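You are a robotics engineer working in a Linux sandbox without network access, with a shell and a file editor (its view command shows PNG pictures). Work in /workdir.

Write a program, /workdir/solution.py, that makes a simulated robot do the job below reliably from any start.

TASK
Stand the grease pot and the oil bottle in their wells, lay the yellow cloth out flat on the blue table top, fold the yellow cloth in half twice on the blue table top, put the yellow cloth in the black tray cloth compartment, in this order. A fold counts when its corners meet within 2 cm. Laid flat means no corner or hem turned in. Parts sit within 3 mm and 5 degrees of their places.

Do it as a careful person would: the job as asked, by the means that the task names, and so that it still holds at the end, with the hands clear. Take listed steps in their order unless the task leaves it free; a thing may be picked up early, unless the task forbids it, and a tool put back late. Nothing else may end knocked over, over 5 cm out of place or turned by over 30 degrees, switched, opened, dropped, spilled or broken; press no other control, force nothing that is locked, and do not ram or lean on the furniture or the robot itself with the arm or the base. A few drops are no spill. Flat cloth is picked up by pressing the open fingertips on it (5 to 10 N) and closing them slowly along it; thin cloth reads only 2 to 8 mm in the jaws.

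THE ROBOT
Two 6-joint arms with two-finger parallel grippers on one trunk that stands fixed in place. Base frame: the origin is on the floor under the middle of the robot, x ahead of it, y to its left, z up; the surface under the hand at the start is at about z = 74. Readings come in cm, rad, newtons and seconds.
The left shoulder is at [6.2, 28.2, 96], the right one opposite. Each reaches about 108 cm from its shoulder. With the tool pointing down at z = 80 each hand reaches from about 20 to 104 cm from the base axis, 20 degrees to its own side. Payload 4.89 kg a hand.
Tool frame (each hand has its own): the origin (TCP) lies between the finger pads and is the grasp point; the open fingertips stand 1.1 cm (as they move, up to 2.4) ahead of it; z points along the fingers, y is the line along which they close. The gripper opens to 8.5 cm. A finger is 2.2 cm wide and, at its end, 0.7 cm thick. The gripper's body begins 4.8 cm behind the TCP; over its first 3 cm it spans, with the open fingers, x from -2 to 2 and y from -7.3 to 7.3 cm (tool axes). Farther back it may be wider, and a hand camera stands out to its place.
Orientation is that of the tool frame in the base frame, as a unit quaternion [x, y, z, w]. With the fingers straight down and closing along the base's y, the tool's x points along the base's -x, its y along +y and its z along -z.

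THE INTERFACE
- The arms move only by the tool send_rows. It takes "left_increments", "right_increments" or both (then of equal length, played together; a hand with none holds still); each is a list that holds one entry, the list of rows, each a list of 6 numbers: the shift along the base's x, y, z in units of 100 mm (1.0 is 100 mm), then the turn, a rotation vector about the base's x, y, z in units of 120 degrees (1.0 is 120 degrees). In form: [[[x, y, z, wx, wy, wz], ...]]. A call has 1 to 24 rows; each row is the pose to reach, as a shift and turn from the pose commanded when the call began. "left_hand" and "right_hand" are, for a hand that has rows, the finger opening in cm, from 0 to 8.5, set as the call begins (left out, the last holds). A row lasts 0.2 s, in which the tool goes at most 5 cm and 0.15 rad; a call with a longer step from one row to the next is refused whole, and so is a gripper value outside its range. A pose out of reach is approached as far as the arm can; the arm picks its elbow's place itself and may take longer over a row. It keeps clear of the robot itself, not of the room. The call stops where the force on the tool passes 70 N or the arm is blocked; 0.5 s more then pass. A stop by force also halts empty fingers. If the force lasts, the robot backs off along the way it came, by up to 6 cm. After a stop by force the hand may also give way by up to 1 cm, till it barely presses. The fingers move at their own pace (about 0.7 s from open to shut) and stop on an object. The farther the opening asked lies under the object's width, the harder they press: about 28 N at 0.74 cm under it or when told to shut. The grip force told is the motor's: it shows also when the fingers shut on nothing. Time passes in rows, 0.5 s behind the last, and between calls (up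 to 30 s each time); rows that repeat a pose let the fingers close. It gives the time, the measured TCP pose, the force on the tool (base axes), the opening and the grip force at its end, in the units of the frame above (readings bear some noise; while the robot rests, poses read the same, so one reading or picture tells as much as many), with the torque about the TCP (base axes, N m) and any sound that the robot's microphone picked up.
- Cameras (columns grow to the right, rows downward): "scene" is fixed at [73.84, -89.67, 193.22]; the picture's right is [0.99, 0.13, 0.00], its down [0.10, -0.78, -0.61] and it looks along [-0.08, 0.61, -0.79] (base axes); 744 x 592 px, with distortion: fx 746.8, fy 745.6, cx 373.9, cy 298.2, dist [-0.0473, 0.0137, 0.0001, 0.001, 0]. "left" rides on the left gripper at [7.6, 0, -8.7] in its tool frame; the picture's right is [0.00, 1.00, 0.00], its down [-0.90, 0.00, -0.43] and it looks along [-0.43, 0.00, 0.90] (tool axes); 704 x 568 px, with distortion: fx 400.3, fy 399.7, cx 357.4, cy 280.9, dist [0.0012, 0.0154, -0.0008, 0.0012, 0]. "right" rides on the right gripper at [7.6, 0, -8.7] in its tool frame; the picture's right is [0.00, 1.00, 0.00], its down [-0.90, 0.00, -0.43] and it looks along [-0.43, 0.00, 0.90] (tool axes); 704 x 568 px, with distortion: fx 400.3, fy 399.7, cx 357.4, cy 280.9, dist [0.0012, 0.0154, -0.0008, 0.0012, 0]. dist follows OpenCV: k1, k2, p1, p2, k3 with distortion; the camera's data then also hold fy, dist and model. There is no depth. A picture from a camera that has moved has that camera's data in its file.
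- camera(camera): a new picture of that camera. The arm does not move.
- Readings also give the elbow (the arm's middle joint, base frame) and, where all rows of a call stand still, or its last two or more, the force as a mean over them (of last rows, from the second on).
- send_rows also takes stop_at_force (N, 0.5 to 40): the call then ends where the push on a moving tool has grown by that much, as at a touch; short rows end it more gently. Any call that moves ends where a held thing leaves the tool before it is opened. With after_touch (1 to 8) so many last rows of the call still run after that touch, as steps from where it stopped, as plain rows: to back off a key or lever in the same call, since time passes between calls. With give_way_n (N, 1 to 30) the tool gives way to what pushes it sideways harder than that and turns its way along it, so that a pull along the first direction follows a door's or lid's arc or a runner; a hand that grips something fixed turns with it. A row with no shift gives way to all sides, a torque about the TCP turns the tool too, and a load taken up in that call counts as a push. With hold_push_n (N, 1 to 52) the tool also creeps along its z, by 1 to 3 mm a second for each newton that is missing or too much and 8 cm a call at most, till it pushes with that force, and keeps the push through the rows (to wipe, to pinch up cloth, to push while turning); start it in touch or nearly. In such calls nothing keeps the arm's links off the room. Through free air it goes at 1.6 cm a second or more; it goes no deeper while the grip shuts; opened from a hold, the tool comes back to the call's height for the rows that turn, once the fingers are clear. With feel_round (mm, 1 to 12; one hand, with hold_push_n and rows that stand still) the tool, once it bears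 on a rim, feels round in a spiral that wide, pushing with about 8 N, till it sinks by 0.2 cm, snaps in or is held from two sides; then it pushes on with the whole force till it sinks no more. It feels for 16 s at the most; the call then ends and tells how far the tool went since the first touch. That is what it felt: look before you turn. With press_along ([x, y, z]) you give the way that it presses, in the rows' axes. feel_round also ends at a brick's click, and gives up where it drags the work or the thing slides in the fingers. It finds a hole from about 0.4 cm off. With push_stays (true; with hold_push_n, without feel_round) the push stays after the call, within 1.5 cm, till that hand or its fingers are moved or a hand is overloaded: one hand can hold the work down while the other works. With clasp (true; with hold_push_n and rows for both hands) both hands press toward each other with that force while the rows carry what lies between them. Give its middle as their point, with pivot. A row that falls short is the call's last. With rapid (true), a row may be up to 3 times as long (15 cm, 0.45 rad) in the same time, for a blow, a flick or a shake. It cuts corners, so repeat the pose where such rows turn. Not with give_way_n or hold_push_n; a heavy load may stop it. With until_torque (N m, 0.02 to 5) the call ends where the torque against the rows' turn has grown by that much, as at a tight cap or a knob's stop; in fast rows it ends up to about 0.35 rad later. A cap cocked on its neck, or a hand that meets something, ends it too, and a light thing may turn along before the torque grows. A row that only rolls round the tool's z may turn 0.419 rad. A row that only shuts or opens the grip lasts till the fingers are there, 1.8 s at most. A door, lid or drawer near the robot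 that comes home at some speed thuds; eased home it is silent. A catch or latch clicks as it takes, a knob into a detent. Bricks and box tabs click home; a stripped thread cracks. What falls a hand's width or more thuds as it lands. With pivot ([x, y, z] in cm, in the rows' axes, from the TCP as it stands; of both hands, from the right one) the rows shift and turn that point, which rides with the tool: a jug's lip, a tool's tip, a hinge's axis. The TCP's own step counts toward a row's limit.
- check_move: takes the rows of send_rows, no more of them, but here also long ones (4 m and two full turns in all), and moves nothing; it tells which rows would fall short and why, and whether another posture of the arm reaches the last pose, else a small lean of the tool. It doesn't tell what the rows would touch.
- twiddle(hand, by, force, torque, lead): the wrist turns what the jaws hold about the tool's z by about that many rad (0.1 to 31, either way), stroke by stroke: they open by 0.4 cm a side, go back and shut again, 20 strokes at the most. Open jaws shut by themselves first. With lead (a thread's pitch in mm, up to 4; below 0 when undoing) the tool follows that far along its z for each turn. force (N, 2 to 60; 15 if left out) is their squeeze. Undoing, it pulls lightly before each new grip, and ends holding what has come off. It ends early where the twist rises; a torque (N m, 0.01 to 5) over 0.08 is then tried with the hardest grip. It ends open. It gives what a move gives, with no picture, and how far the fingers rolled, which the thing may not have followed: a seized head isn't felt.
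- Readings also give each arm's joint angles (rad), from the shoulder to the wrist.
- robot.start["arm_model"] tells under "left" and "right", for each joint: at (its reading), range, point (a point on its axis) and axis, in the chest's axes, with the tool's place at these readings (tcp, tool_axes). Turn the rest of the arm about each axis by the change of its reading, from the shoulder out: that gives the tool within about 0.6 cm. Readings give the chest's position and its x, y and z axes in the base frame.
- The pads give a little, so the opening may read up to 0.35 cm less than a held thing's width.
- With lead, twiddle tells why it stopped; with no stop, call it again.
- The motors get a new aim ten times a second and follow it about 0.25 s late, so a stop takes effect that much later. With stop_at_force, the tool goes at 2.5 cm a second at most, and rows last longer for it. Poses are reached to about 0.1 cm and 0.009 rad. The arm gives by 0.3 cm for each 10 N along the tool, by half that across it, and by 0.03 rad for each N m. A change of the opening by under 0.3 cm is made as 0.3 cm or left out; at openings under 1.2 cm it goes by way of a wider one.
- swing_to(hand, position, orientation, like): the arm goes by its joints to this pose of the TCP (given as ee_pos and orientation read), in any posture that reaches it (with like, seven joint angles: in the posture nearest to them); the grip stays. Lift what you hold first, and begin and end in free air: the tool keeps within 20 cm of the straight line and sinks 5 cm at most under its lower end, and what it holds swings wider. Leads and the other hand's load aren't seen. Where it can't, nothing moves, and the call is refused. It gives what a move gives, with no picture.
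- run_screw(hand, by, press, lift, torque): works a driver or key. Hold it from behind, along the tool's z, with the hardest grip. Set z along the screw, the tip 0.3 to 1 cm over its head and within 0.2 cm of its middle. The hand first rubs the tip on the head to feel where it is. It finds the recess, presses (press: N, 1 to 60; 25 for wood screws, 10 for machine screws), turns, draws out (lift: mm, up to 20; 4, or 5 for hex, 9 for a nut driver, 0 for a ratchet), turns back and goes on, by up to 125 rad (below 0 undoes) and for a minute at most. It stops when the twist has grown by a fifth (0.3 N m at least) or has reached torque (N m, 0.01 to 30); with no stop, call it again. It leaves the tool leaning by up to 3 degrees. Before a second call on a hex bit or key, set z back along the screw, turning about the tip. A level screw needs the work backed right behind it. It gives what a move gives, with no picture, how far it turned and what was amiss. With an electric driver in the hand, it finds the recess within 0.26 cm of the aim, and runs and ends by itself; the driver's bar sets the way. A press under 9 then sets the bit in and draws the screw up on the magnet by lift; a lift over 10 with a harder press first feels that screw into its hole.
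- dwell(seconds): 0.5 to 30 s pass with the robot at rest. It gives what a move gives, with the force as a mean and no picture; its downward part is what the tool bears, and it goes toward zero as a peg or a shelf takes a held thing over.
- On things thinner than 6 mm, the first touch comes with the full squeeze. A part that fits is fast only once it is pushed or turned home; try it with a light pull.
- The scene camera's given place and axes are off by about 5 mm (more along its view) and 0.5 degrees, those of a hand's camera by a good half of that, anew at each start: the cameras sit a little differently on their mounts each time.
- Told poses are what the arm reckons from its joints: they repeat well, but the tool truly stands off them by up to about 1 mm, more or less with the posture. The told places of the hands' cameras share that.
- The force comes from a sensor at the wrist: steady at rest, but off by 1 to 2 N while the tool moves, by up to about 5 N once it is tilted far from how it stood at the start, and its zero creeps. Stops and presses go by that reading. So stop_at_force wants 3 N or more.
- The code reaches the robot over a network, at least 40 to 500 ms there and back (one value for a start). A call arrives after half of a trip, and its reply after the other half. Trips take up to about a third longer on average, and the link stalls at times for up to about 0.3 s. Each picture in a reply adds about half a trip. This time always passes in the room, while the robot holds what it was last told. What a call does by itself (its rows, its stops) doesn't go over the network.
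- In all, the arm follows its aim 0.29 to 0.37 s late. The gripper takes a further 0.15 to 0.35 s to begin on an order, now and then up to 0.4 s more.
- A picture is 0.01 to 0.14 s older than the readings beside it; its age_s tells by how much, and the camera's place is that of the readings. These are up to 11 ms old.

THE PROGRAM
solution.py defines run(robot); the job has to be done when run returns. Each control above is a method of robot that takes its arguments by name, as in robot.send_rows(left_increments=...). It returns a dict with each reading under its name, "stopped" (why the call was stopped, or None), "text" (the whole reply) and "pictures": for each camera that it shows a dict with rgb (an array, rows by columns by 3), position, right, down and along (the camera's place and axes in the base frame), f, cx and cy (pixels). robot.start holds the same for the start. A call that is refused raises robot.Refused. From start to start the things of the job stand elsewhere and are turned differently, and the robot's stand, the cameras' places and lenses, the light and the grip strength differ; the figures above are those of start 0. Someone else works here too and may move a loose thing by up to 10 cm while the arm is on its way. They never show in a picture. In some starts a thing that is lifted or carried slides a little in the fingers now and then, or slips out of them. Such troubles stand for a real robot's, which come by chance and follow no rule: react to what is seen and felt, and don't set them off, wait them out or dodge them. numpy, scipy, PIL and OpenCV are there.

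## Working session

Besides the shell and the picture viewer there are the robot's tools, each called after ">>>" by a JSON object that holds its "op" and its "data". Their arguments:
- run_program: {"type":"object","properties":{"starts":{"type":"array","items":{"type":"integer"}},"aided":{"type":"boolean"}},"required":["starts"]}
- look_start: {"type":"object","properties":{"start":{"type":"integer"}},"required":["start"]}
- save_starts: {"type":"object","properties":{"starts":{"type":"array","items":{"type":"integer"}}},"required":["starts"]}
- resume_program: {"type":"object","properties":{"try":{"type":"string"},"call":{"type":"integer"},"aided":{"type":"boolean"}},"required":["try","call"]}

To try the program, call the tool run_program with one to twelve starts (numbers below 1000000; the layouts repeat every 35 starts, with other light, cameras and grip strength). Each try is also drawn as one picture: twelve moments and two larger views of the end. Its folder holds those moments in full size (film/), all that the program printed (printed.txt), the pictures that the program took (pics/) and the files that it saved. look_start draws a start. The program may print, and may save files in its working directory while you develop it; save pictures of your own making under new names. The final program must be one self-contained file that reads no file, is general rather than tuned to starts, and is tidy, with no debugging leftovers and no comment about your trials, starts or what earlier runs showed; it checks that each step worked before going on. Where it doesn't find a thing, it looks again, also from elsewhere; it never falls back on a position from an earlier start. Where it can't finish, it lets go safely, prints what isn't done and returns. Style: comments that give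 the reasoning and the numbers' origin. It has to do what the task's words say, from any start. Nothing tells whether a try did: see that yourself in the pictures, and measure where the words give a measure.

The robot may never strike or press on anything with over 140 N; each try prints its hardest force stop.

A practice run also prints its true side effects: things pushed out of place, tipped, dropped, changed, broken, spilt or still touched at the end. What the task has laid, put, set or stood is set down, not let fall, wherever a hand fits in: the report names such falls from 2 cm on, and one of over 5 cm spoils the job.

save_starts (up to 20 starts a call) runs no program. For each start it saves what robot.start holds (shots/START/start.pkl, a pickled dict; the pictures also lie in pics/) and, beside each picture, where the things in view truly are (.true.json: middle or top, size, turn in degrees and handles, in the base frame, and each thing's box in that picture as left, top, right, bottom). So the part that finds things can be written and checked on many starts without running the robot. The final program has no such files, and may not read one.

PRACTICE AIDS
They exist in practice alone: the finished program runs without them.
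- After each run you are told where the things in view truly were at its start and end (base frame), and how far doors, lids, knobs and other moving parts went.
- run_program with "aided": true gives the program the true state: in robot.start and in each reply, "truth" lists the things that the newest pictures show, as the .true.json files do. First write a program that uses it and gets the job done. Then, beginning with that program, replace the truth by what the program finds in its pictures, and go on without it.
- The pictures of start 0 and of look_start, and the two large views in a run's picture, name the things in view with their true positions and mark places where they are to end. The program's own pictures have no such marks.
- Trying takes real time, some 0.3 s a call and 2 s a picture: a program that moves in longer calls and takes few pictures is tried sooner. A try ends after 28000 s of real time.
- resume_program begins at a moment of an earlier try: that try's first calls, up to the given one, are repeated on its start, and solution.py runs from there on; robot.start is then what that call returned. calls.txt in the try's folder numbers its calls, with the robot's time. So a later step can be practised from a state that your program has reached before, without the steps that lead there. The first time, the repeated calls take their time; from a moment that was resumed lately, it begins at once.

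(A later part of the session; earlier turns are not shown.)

```bash
cd /workdir && sed -n 1,330p dev/e_cloth.py
```

```text
# ---------------------------------------------------------------------------
# Seeing the cloth: its outline, its corners, and the ridges on it.
# ---------------------------------------------------------------------------

CLOTH_SIDE = 31.3  # as it lies, from top views
CLOTH_Z = TABLE_Z + 0.15
AHEAD = np.array([1.0, 0.0])


def cloth_in(bench, shot, near, size=70, z=CLOTH_Z):
    """The cloth's outline in the shot, or None. The bounds keep the cork top and the bottle out."""
    view = TopView(shot, near, size, z, 10)
    mask = view.yellow() & view.within(bench.low - 4, bench.high - [0, 1.5])
    patches = view.patches(cv2.morphologyEx(mask.astype(np.uint8), cv2.MORPH_OPEN, disc(1)), 60, join=0.4)
    return patches[0] if patches else None


def find_cloth(bench, near, height=46, z=CLOTH_Z):
    """The cloth's whole outline, seen from nearly straight above."""
    middle = (bench.low + bench.high) / 2
    elsewhere = [middle + offset for offset in ((0, -10), (-12, 15), (15, 10), (0, -25))]
    for attempt in range(7):
        # The picture reaches less far towards the robot than past the fingers.
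        shot = bench.look(bench.nearer(near), near - [height / 20, 0], height)
        cloth = cloth_in(bench, shot, near, 90 if attempt else 70, z)
        if cloth is not None and cloth.whole and dist(cloth.middle, near) < 8:
            return cloth
        if cloth is None:
            near, height = elsewhere[attempt % len(elsewhere)], 58
        else:
            near, height = cloth.box.mean(0), height if cloth.whole else min(height + 7, 62)
    raise Trouble("the cloth is not to be seen in full")


def lies_as_seen(bench, hand, cloth, xy):
    """Whether the hand's camera shows no bare table round xy where the outline has cloth."""
    view = TopView(bench.shoot(hand), xy, 30, CLOTH_Z, 4)
    margin = 1.0 if is_neat(cloth) else 2.5  # a heap hides table behind it
    return np.sum(view.inside(cloth, margin) & view.hued(185, 230, 0.1)) < 5 * view.scale**2


def ridges_of(cloth, margin):
    """The places, so far inside the outline, where the shade changes steeply; each stands for a square millimetre.

    On smooth cloth the brightness changes by under a half in a cm; at the edge of a flap by more than its whole.
    """
    view = cloth.view
    shade = cv2.GaussianBlur(np.log(view.rgb.sum(axis=2) + 0.05), (0, 0), 1.2)
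    return view.places[view.inside(cloth, margin) & (np.hypot(*np.gradient(shade)) * view.scale > 0.8)]


def evenly(outline, step=0.1):
    """The outline, anticlockwise, in equal steps."""
    ring = outline if cv2.contourArea(outline.astype(np.float32), True) > 0 else outline[::-1]
    ring = np.mean([np.roll(ring, k, axis=0) for k in (-1, 0, 1)], axis=0)
    ring = np.vstack([ring, ring[:1]])
    along = np.r_[0, np.cumsum(np.linalg.norm(np.diff(ring, axis=0), axis=1))]
    marks = np.arange(0, along[-1], step)
    return np.column_stack([np.interp(marks, along, column) for column in ring.T])


def line_through(points):
    """A point on the best line, its direction (from the first point to the last), and the scatter."""
    middle = points.mean(0)
    _, spreads, axes = np.linalg.svd(points - middle, full_matrices=False)
    return middle, axes[0] * np.sign(axes[0] @ (points[-1] - points[0])), spreads[1] / np.sqrt(len(points))


def crossing(a, b):
    """Where two lines from line_through meet."""
    return a[0] + a[1] * ((b[0] - a[0]) @ left_of(b[1])) / (a[1] @ left_of(b[1]))


class Corner(NamedTuple):
    tip: np.ndarray
    inwards: np.ndarray
    doubt: float  # about 1 for a true corner lying flat, 5 or more for a fold


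def corners_of(cloth):
    """The outline's pointed places. A true corner has straight hems at right angles and a sharp tip."""
    ring = evenly(cloth.outline)
    back, ahead = (np.roll(ring, k, axis=0) - ring for k in (20, -20))
    angles = (np.arctan2(back[:, 1], back[:, 0]) - np.arctan2(ahead[:, 1], ahead[:, 0])) % (2 * np.pi)
    corners = []
    for k in np.flatnonzero(angles < 2.45):
        if angles[k] > np.take(angles, range(k - 18, k + 19), mode="wrap").min():
            continue
        hems = [line_through(np.take(ring, k + way * np.arange(5, 36), axis=0, mode="wrap")) for way in (-1, 1)]
        angle = np.arccos(np.clip(hems[0][1] @ hems[1][1], -1, 1))
        blunt = dist(crossing(*hems), ring[k]) if 0.3 < angle < 2.7 else 1.5
        doubt = np.linalg.norm([(angle - np.pi / 2) / 0.14, blunt / 0.22, hems[0][2] / 0.06, hems[1][2] / 0.06])
        corners.append(Corner(ring[k], unit(unit(back[k]) + unit(ahead[k])), float(doubt)))
    # Any bulge will do where no corner can be had.
    for k in np.flatnonzero(angles < 3.1):
        if all(dist(ring[k], corner.tip) > 4 for corner in corners):
            corners.append(Corner(ring[k], unit(left_of(ahead[k] - back[k])), 12.0))
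    return sorted(corners, key=lambda corner: corner.doubt)


class Quadrangle:
    """The four straight sides that fit an outline, and how far it falls short of each corner and strays from each side."""

    def __init__(self, patch):
        ring, lines, dents = evenly(patch.outline), [], []
        box = patch.box if cv2.contourArea(patch.box.astype(np.float32), True) > 0 else patch.box[::-1]
        marks = [np.argmin(np.linalg.norm(ring - corner, axis=1)) for corner in box]
        for a, b in zip(marks, np.roll(marks, -1)):
            points = np.take(ring, np.arange(a, a + max((b - a) % len(ring), 24)), axis=0, mode="wrap")
            points = points[len(points) // 12:-len(points) // 12]
            lines.append(line_through(points))
            dents.append(np.abs((points - lines[-1][0]) @ left_of(lines[-1][1])).max())
        self.corners = np.array([crossing(lines[k - 1], lines[k]) for k in range(4)])  # anticlockwise
        self.middle, self.dents = self.corners.mean(0), np.array(dents)
        self.sides = np.linalg.norm(np.roll(self.corners, -1, axis=0) - self.corners, axis=1)
        self.missing = np.array([max(-patch.depth_of(corner), 0) for corner in self.corners])

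    def facing(self, way):
        """The corners, anticlockwise from the right end of the side that faces this way."""
        sides = np.roll(self.corners, -1, axis=0) - self.corners
        return np.roll(self.corners, -np.argmax([unit(side) @ left_of(way) for side in sides]), axis=0)


def is_neat(cloth):
    return cloth.area > 0.88 * cloth.width * cloth.length


def is_open(cloth):
    return cloth.area > 0.9 * CLOTH_SIDE**2 and is_neat(cloth)


def unevenness(cloth):
    """1 or less where the cloth lies flat: all of it shows, with straight hems and four corners."""
    if not is_open(cloth):
        return np.inf
    quad = Quadrangle(cloth)
    log('QUAD', round(cloth.area), quad.sides.round(1), quad.missing.round(1), quad.dents.round(1), 'ridges', len(ridges_of(cloth, 1)), own_offsets(quad.corners))  # DEV
    shortfall = CLOTH_SIDE - quad.sides
    return max(quad.missing.max() / 1.2, quad.dents.max() / 0.7, shortfall.max() / 1.5, (shortfall[:2] + shortfall[2:]).max() / 1.6)


# ---------------------------------------------------------------------------
# Pinching the cloth up and smoothing it
# ---------------------------------------------------------------------------

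EMPTY = 0.03  # empty jaws read 0, one layer 0.07 or more


class Pinch(NamedTuple):
    """A way to pinch up the cloth's edge."""
    gap: float      # of the jaws as they come down
    outside: float  # how far off the edge the outer finger then stands
    lean: float     # inwards, so that the outer finger runs on the table beside thick cloth
    slide: float    # inwards, before the jaws shut

    def holds(self):
        """The length of cloth that it takes up."""
        return self.gap - self.outside + self.slide


PLAIN = Pinch(2.6, 0.0, 0.0, 0.0)
LEANING = Pinch(3.2, 0.5, 0.1, 0.0)
SCOOP = Pinch(3.5, 0.7, 0.08, 1.5)  # takes loose layers together
DEEP = Pinch(4.0, -1.0, 0.0, 0.0)


def closing_along(direction, prefer):
    """The yaw nearest to prefer at which the jaws close along direction."""
    return prefer + wrap(heading(direction) - np.pi / 2 - prefer, np.pi)


def tips_short(gap):
    """How far open fingertips stand behind shut ones; the fingers swing on 5.7 cm links."""
    return 5.7 - np.sqrt(5.7**2 - max(gap / 2 - 0.5, 0)**2)


def on_table(hand, xy, yaw, lean=(0.0, 0.0)):
    """A pinching pose; to reach far it leans only so that both fingertips still touch."""
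    p = within_reach(hand, pose(xy, TABLE_Z, yaw, lean), towards(yaw), most=0.5)
    return raised(p, 1.1 * np.sin(np.linalg.norm(p[4:])))


class Grip(NamedTuple):
    """Where and how a hand pinches."""
    hand: str
    edge: np.ndarray     # the place on the cloth's edge
    inwards: np.ndarray  # from there into the cloth
    along: np.ndarray    # the edge, away from the corner
    yaw: float
    pinches: tuple       # the first is used, the others are in reserve

    def poses(self):
        """Where the fingers come down, and where they shut."""
        pinch, closing = self.pinches[0], left_of(towards(self.yaw))
        closing = closing * np.sign(closing @ self.inwards)
        p = on_table(self.hand, self.edge + (pinch.gap / 2 - pinch.outside) * self.inwards, self.yaw)
        # Leaning sideways, only the fingertips' corners touch, 1 cm from their middles.
        p[:2] += np.clip(p[4:] @ self.along / 0.15, 0, 1) * self.along
        p += [0, 0, pinch.gap / 2 * np.sin(pinch.lean), 0, *(pinch.lean * closing)]
        return p, p + [*(pinch.slide * closing), 0, 0, 0, 0]

    def possible(self, bench):
        return all(Arm(self.hand, p).fits and bench.room(self.hand, p, self.pinches[0].gap) > 0.1 for p in self.poses())


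def passable(bench, ways, margin=1.0):
    """Whether the hands' poses are all in reach and clear of the room and of each other."""
    return (all(Arm(hand, p).fits and bench.room(hand, p) > margin for hand, way in ways.items() for p in way)
            and (len(ways) == 1 or min(map(clearance, ways["left"], ways["right"])) > margin))


def hover(bench, cloth, poses, jaws):
    """Takes the hands to these poses over the cloth; tells whether it still lies where it was seen."""
    bench.travel(poses, jaws)
    if all(lies_as_seen(bench, hand, cloth, p[:2]) for hand, p in poses.items()):
        return True
    if dist(find_cloth(bench, cloth.middle).middle, cloth.middle) > 1:
        return False
    bench.travel(poses, jaws)
    return True


def holding(body, hands=HANDS, least=EMPTY):
    return [hand for hand in hands if body.gap(hand) > least]


def pinch_up(body, grips, push):
    """Presses the open fingertips on the cloth with push newtons, shuts them slowly and lifts them a little."""
    gaps = {grip.hand: grip.pinches[0].gap for grip in grips}
    poses = {grip.hand: grip.poses() for grip in grips}
    body.move({hand: raised(down, 1.4) for hand, (down, _) in poses.items()}, speed=3)
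    body.move({hand: raised(down, -1.1) for hand, (down, _) in poses.items()}, speed=0.5, stop_at_force=4)
    body.stay(poses, 2, hold_push_n=push)
    if any(grip.pinches[0].slide for grip in grips):
        body.move({hand: body.at(hand) + shut - down for hand, (down, shut) in poses.items()}, speed=0.4, hold_push_n=5)
    for share in (0.5, 0):
        body.stay(poses, 2, {hand: 1.5 + share * (gap - 1.5) for hand, gap in gaps.items()}, hold_push_n=push + 1)
    body.set_jaws(dict.fromkeys(poses, 0))
    first = [(body.gap(hand), body.squeeze(hand)) for hand in poses]  # DEV
    # On the table the fingertips may stick short of the full squeeze.
    body.follow({hand: [raised(body.at(hand), up) for up in (0.2, 1.5)] for hand in poses}, speed=0.2)
    log('PINCH', [(g.hand[0], g.pinches[0][:4], f, body.gap(g.hand), body.squeeze(g.hand)) for g, f in zip(grips, first)])  # DEV


def next_try(bench, grip):
    """The grip with its next pinch, at the place where the hand's camera now shows the cloth's edge."""
    bench.body.move({grip.hand: raised(grip.poses()[0], 8)}, jaws={grip.hand: grip.pinches[1].gap})
    view = TopView(bench.shoot(grip.hand), grip.edge, 7, CLOTH_Z, 10)
    offsets = view.places[view.yellow()] - grip.edge
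    depths = offsets[np.abs(offsets @ left_of(grip.inwards)) < 1] @ grip.inwards
    shift = np.percentile(depths, 2) if len(depths) > 100 else 0
    log('RETRY', grip.hand, round(shift, 2))  # DEV
    return grip._replace(edge=grip.edge + shift * grip.inwards, pinches=grip.pinches[1:])


def take(bench, cloth, grips, least=EMPTY):
    """Pinches the cloth up; a hand whose jaws read under least tries again. Gives the grips that hold, or None after letting go."""
    body, grips = bench.body, dict(grips)
    if not hover(bench, cloth, {hand: raised(grip.poses()[0], 10) for hand, grip in grips.items()},
                 {hand: grip.pinches[0].gap for hand, grip in grips.items()}):
        return None
    pinch_up(body, grips.values(), 6)
    for hand in grips:
        while not holding(body, [hand], least) and len(grips[hand].pinches) > 1:
            grips[hand] = next_try(bench, grips[hand])
            if grips[hand].possible(bench):
                pinch_up(body, [grips[hand]], 8)
            else:
                body.set_jaws({hand: 0})
    if len(holding(body, grips, least)) == len(grips):
        return grips
    body.set_jaws(dict.fromkeys(grips, 2.5))
    return None


def let_go_of_hem(body, hands, way):
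    """Opens the hands just over the table and draws them off along way."""
    if any(body.at(hand)[2] > TABLE_Z + 4 for hand in hands):  # they have been held up on the way down
        body.move({hand: raised(body.at(hand), TABLE_Z + 2.8 - body.at(hand)[2]) for hand in hands}, speed=0.5, stop_at_force=5)
    body.set_jaws(dict.fromkeys(hands, 2.5))
    body.follow({hand: [within_reach(hand, body.at(hand) + [*(3.5 * way), up, 0, 0, 0]) for up in (0.3, 6)] for hand in hands}, speed=1.5)


def smooth(bench, edge, out, stroke=3.5, bend=1.2):
    """Irons a turned-up tip outwards, up to edge, by opening the jaws on the cloth.

    The tip springs back unless it is bent a little the other way, so the fingers then close by bend and open again.
    """
    body, narrow, span = bench.body, 1.4, 3.6
    wide = min(narrow + stroke, OPEN)

    def at(hand, yaw, gap, back=0.0):
        """The pose with the outer finger so far back from the edge."""
        return on_table(hand, edge - (0.55 + back + gap / 2) * out, yaw)

    def work(p, gaps, push):
        """The hand shifts by half of each change in the jaws: the inner finger stays put and pins the cloth."""
        body.move({hand: raised(p, -1.5)}, speed=0.5, stop_at_force=4)
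        body.stay([hand], 2, hold_push_n=push)
        for before, gap in zip(gaps, gaps[1:]):
            body.send({hand: [[*map(float, (gap - before) / 2 * out / 10), 0, 0, 0, 0]] * 3}, {hand: gap}, hold_push_n=push)

    choices = [(hand, closing_along(out, turn)) for hand in HANDS for turn in (-1.5, 1.5)]
    choices = [(hand, yaw) for hand, yaw in choices if all(
        Arm(hand, at(hand, yaw, gap)).fits and bench.room(hand, raised(at(hand, yaw, gap), 0.5), gap) > 0 for gap in (span, wide))]
    log('SMOOTH', len(choices))  # DEV
    if not choices:
        return
    hand, yaw = min(choices, key=lambda choice: 10 * np.linalg.norm(at(*choice, span)[4:]) + 0.1 * abs(choice[1])
                    + Arm(choice[0], at(*choice, span)).stretch / 100)
    start, press = at(hand, yaw, narrow, wide - narrow), at(hand, yaw, span)
    bench.travel({hand: raised(start, 3), other(hand): PARK[other(hand)]}, {hand: narrow})
    work(start, np.linspace(narrow, wide, int(wide - narrow) + 2), 4)
    if bend:
        body.move({hand: raised(body.at(hand), 0.5)})
        body.move({hand: raised(press, body.at(hand)[2] - press[2])}, jaws={hand: span})
        work(press, (span, span - bend, span), 6)
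    body.move({hand: raised(body.at(hand), 5)}, speed=2)


def press_down(bench, edge, out):
    """Rolls a turned-up hem outwards, up to edge, and presses it flat.

    A finger that rubbed on the cloth would drag the top layer off the others. So the inner finger pins
    the cloth while the outer one opens just over it; only then does the hand tip forward onto the hem.
    """
    body, narrow, wide = bench.body, 1.4, 6.0
    pin = edge - (0.9 + wide) * out
```

```bash
cd /workdir && sed -n 330,600p dev/e_cloth.py
```

```text
    pin = edge - (0.9 + wide) * out

    def at(hand, yaw, gap, over):
        """The pose with the inner finger on its place and the outer one so far over the cloth."""
        lean, short = over / (gap + 0.7), tips_short(gap)
        p = on_table(hand, pin + (gap / 2 + short * lean) * out, yaw)
        return p + [0, 0, (gap / 2 + 0.7) * lean - short, 0, *(lean * out)]

    def change(gap, over, push):
        shift = at(hand, yaw, gap, over) - at(hand, yaw, *state)
        state[:] = gap, over
        now = body.at(hand)
        body.send({hand: [body.row(now, now + shift)] * 3}, {hand: gap}, hold_push_n=push)

    choices = [(hand, closing_along(out, turn)) for hand in HANDS for turn in (-1.5, 1.5)]
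    choices = [(hand, yaw) for hand, yaw in choices if all(
        Arm(hand, at(hand, yaw, *state)).fits and bench.room(hand, raised(at(hand, yaw, *state), 0.5), state[0]) > 0
        for state in ((narrow, 0.5), (wide, 0)))]
    log('PRESS', len(choices))  # DEV
    if not choices:
        return
    hand, yaw = min(choices, key=lambda choice: 10 * np.linalg.norm(at(*choice, wide, 0)[4:]) + 0.1 * abs(choice[1])
                    + Arm(choice[0], at(*choice, wide, 0)).stretch / 100)
    state = [narrow, 0.5]
    bench.travel({hand: raised(at(hand, yaw, *state), 3), other(hand): PARK[other(hand)]}, {hand: narrow})
    body.move({hand: raised(at(hand, yaw, *state), -1)}, speed=0.5, stop_at_force=4)
    for gap in np.linspace(narrow, wide, 4)[1:]:
        change(gap, 0.5, 4)
    change(wide, -0.1, 7)
    body.move({hand: raised(body.at(hand), 5)}, speed=2)


# ---------------------------------------------------------------------------
# Laying the cloth out. It is taken by two corners, hung up taut, and drawn
# down onto the table towards the robot. Where a grip was no true corner, the
# cloth still opens further and shows more corners for the next round.
# ---------------------------------------------------------------------------

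LEANS = (0.6, 0.4, 0.2, 0.0)  # of fingers that lay a hem down, the best first
TRUE_CORNER = 4  # the doubt up to which a corner is treated as a true one


def lane(bench, width=0.0):
    """Where so wide a cloth is laid down: from this far x to this near x, along this y.

    Nearer in than 46 cm the wrists crowd each other, the knuckles need 9 cm to the wall, and the
    folds need room beside the tray. A draw of 37 cm, more than the cloth's length, drags its far hem straight.
    """
    near = max(bench.low[0] + 8, 46)
    tray_side = bench.tray.point([TRAY_LOW, (TRAY_HIGH[0], TRAY_LOW[1])])[:, 1].min()
    return min(near + 37, bench.high[0] - 9), near, tray_side - max(22, width / 2 + 5)


def release_height(lean):
    """Upright fingers set down on the table would crease the cloth round their tips; leaning ones may go lower."""
    return 2.8 - 1.3 * lean


def grip_for_laying(hand, corner, partner, half_turns, skew):
    """A true corner is taken square to the hem that leads to its partner, with the outer finger just off that hem.

    Fingers that pull along the hem would hold it taut between them, and a pinch on the very tip creases it for good.
    """
    if corner.doubt > TRUE_CORNER:
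        edge, inwards, along, pinches = corner.tip + 0.2 * corner.inwards, corner.inwards, np.zeros(2), (PLAIN, SCOOP, DEEP)
    else:
        hems = [towards(heading(corner.inwards) + turn) for turn in (-np.pi / 4, np.pi / 4)]
        inwards, along = sorted(hems, key=lambda hem: hem @ (partner.tip - corner.tip))
        edge, pinches = corner.tip + 1.3 * along, (PLAIN, LEANING, SCOOP)
    return Grip(hand, edge, inwards, along, closing_along(inwards, half_turns * np.pi) + skew, pinches)


class Lay:
    """The way by which two grips hang the cloth up and lay it down towards the robot, with the hands abreast."""

    HEIGHT = 36  # the hanging cloth is just off the table

    def __init__(self, bench, cloth, corners, styles):
        """styles gives for each hand the half turns of its wrist, and how far its jaws are askew to the corner."""
        self.bench = bench
        self.far, self.near, _ = lane(bench)
        across = unit(corners[0].tip - corners[1].tip)
        inwards = left_of(across) * np.sign(left_of(across) @ (cloth.middle - corners[0].tip))
        self.turn = wrap(np.pi / 2 - heading(across))
        self.straight = is_open(cloth) and all(corner.doubt <= TRUE_CORNER for corner in corners)
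        self.hold({hand: grip_for_laying(hand, corner, partner, *style)
                   for hand, corner, partner, style in zip(HANDS, corners, corners[::-1], styles)})
        # In the air the pinched edges are turned to lie along the line between the hands.
        self.yaws = {hand: grip.yaw - skew + wrap(heading(inwards) - heading(grip.inwards), np.pi) + self.turn
                     for (hand, grip), (_, skew) in zip(self.grips.items(), styles)}
        self.cost = abs(self.turn) + 4 * sum(abs(skew) for _, skew in styles) + sum(
            0.3 * abs(p[3] - Arm(hand, p).bearing) + 0.5 * abs(self.yaws[hand] + SIDE[hand] * np.pi / 2)
            + 3 * np.linalg.norm(p[4:]) for hand, p in self.starts.items())

    def hold(self, grips):
        self.grips, self.starts = grips, {hand: grip.poses()[1] for hand, grip in grips.items()}
        self.width = dist(*(p[:2] for p in self.starts.values()))

    def abreast(self, width, stations):
        """Both hands' poses at these (x, height, lean), so far apart."""
        y = lane(self.bench, width)[2]
        return {hand: [within_reach(hand, pose((x, y + SIDE[hand] * width / 2), TABLE_Z + z, self.yaws[hand], (lean, 0)))
                       for x, z, lean in stations] for hand in HANDS}

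    def up(self):
        start = np.mean([p[:2] for p in self.starts.values()], axis=0)
        end, ways = np.array([self.far - 8, lane(self.bench, self.width)[2]]), {hand: [] for hand in HANDS}
        for share in np.linspace(0, 1, 9)[1:]:
            turned = np.clip((share - 0.25) / 0.75, 0, 1)
            across = towards(np.pi / 2 - self.turn * (1 - turned)) * (self.width / 2 - min(1, 4 * share))
            for hand, grip in self.starts.items():
                ways[hand].append(within_reach(hand, pose(
                    start + turned * (end - start) + SIDE[hand] * across, TABLE_Z + self.HEIGHT * min(1, 1.6 * share),
                    grip[3] + turned * (self.yaws[hand] - grip[3]))))
        return ways

    def down(self, width, lean=0.0):
        return self.abreast(width, [(self.far, 33, 0), (self.far - 4, 27.5, 0), ((self.far + self.near) / 2, 16, 0.2 * lean),
                                    (self.near + 6, 5, 0.9 * lean), (self.near, release_height(lean), lean)])

    def possible(self):
        return (all(grip.possible(self.bench) for grip in self.grips.values()) and clearance(*self.starts.values()) > 1
                and passable(self.bench, self.down(29)) and passable(self.bench, self.up()))


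def plan_lay(bench, cloth, tried):
    """The lay by the likeliest pair of neighbouring corners that the hands can take. tried holds pairs of places."""
    pairs = []
    for a, b in itertools.permutations(corners_of(cloth)[:14], 2):
        span, turn = dist(a.tip, b.tip), abs(wrap(np.pi / 2 - heading(a.tip - b.tip)))
        again = sum(all(min(dist(corner.tip, xy) for xy in places) < 3.5 for corner in (a, b)) for places in tried)
        if span > 12 and turn < 2.2:
            doubt = np.log(max(a.doubt, 1.5) * max(b.doubt, 1.5))
            # A pinch bends the tip under. Only on the cloth's other side can that be smoothed out.
            same_side = left_of(a.tip - b.tip) @ (cloth.middle - a.tip) < 0
            pairs.append((doubt - min(span, 31) / 20 + 2 * (span > CLOTH_SIDE + 1.5) + 1.2 * again + 0.2 * turn
                          + same_side * (3 if is_open(cloth) else 0.05), a, b))
    styles = list(itertools.product((-1, 0, 1), (-0.5, 0, 0.5)))
    for cost, a, b in sorted(pairs, key=lambda pair: pair[0]):
        lays = [Lay(bench, cloth, (a, b), both) for both in itertools.product(styles, repeat=2)]
        for lay in sorted(lays, key=lambda lay: lay.cost):
            if lay.possible():
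                log('PAIR', round(cost, 2), [(c.tip.round(1).tolist(), round(c.doubt, 1), nearest_own(c.tip)) for c in (a, b)], round(lay.turn, 1), 'flip' * bool(left_of(a.tip - b.tip) @ (cloth.middle - a.tip) > 0))  # DEV
                return lay
    return None


def spread(bench, lay):
    """Hangs the pinched cloth up, draws it taut and lays it down; gives the places where it was let go."""
    body, width = bench.body, lay.width - 0.3
    body.carry(lay.up(), speed=3)
    if len(holding(body)) == 2 and not lay.straight:
        body.follow(lay.abreast(lay.width, [(lay.far - 8, lay.HEIGHT, 0)]), speed=3)
        body.follow(lay.abreast(42, [(lay.far - 8, lay.HEIGHT, 0)]), speed=0.5, stop_at_force=3.5)
        width = dist(*(body.at(hand)[:2] for hand in HANDS)) - 0.8  # slack, so that the hem is not stretched
    lean = next((lean for lean in LEANS if passable(bench, lay.down(width, lean))), 0)
    log('TAUT', round(width, 1), [body.gap(hand) for hand in HANDS], lean, lay.straight)  # DEV
    down = lay.down(width, lean)
    if len(holding(body)) == 2:
        body.move({hand: way[0] for hand, way in down.items()}, speed=2)
        body.carry({hand: way[1:] for hand, way in down.items()}, speed=2.5)
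        let_go_of_hem(body, HANDS, -AHEAD)
    elif holding(body):
        lay_alone(bench, holding(body)[0])
    else:
        body.set_jaws(dict.fromkeys(HANDS, OPEN))
    return [way[-1][:2] for way in down.values()]


def lay_alone(bench, hand):
    """One hand lifts the cloth clear, even if it hangs by its diagonal, and lays it down in the lane."""
    body, (far, near, y), height = bench.body, lane(bench), TABLE_Z + 46
    body.set_jaws({other(hand): OPEN})
    body.follow(bench.ways_to({other(hand): PARK[other(hand)]})[0])
    now = body.at(hand)
    tops = [within_reach(hand, pose((x, y), height, now[3])) for x in np.linspace(far, near, 12)]
    top = next((p for p in tops if Arm(hand, p).fits), tops[-1])
    way = [*between(now, pose(now, height, now[3]), 4), top, *between(pose(top, TABLE_Z + 38, now[3]), pose((near, y), TABLE_Z + 2.8, now[3]), 4)]
    body.carry({hand: [within_reach(hand, p) for p in way]}, speed=3)
    let_go_of_hem(body, [hand], -AHEAD)


def fetch(bench, cloth):
    """Where no two corners can be had, one hand brings the cloth into the lane; it then shows other corners."""
    for corner in [*corners_of(cloth), Corner(cloth.middle, AHEAD, np.inf)]:
        for hand in (bench.nearer(corner.tip), other(bench.nearer(corner.tip))):
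            yaw = closing_along(corner.inwards, Arm(hand, pose(corner.tip, TABLE_Z)).bearing)
            grip = Grip(hand, corner.tip, corner.inwards, np.zeros(2), yaw, (DEEP, SCOOP, DEEP))
            if grip.possible(bench):
                log('FETCH', hand, corner)  # DEV
                bench.travel({other(hand): PARK[other(hand)]})
                if take(bench, cloth, {hand: grip}):
                    lay_alone(bench, hand)
                return
    raise Trouble("the cloth lies out of reach")


def tip_of(bench, corner, axes):
    """How far the cloth's tip falls short of corner, and how high it stands: from a view straight down and a slanting one.

    axes point outwards along the two hems.
    """
    out, reaches, slants, short = unit(axes.sum(0)), [], [], None
    for aside, slant in ((2, 0.0), (-10, 0.3)):
        shot = bench.look(bench.nearer(corner), corner + aside * out, 22, closing_along(out, 0), slant * out)
        cloth = cloth_in(bench, shot, corner - 3 * out, 20)
        if cloth is None:
            return np.inf, 0.0
        reaches.append(np.max((cloth.outline - corner) @ out))
        slants.append((corner - shot.place[:2]) @ out / (shot.place[2] - TABLE_Z))
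        if short is None:  # hems are seldom quite straight, so the tip is measured against their last few cm
            offsets = (cloth.outline - corner) @ axes.T
            hems = [offsets[np.abs(offsets[:, 1 - k] + 3) < 1.5, k].max(initial=-9) for k in (0, 1)]
            short = max(sum(hems) / np.sqrt(2), -0.8) - reaches[0]
    return short, (reaches[1] - reaches[0]) / (slants[1] - slants[0])


def settle_tips(bench, cloth):
    """Smooths the tips that stand up or lie turned over; gives the outline, and whether all four now lie flat."""
    open_tips, stroked, flat = [0, 1, 2, 3], set(), True
    for bend, share in ((1.2, 0), (1.4, 0.5), (1.5, 0), (1.5, 1), (0, 0)):
        corners = Quadrangle(cloth).facing(AHEAD)
        for k in list(open_tips):
            # Creases from a pinch run along the far or the near hem, so the first bend is square to these.
            axes = np.array([unit(corners[k] - corners[3 - k]), unit(corners[k] - corners[k ^ 1])])
            short, height = tip_of(bench, corners[k], axes)
            log('TIP', k, round(short, 2), round(height, 2), own_offsets([corners[k]]))  # DEV
            if height > (0.3 if short > 0.6 and k in stroked else 0.75) and bend:
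                out = unit([1 - share, share] @ axes)
                edge = corners[k] - 1.05 * axes.sum(0) + (0.5 if share == 0.5 else 1.05) * out
                smooth(bench, edge, out, 3.5 + 2 * max(short - 0.8, 0), bend)
            elif 0.5 < short < 5 and k not in stroked and bend:
                stroked.add(k)
                smooth(bench, corners[k] + axes.sum(0), unit(axes.sum(0)), 2 * short + 3, 0)
            else:
                open_tips.remove(k)
                flat = flat and short <= 0.6 and height < 1.1
        cloth = find_cloth(bench, cloth.middle)
        if not open_tips or not is_open(cloth):
            break
    return cloth, flat and not open_tips


def lay_flat(bench, anew):
    """Lays the cloth out; gives its outline. With anew it is laid at least once, even if it lies flat."""
    near, tried = (bench.low + bench.high) / 2 + [-5, -3], []
    for round_ in range(14):
        cloth = find_cloth(bench, near)
        log('CLOTH', round(cloth.area), cloth_truth(), [(round(c.doubt, 1), nearest_own(c.tip)) for c in corners_of(cloth) if c.doubt != 12])  # DEV
        if is_open(cloth) and (round_ or not anew):
            cloth, tips_flat = settle_tips(bench, cloth)
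            if unevenness(cloth) <= 1 and tips_flat:
                return cloth
        near = cloth.middle
        lay = plan_lay(bench, cloth, tried) if len(tried) < 4 else None
        if lay is None:
            fetch(bench, cloth)
            tried = []
            continue
        grips = take(bench, cloth, lay.grips)
        if grips:
            lay.hold(grips)
            tried = [spread(bench, lay)]
            near = np.mean(tried[0], axis=0) + 12.5 * AHEAD
        else:
            tried.append([p[:2] for p in lay.starts.values()])
    raise Trouble("the cloth does not come to lie flat")
```

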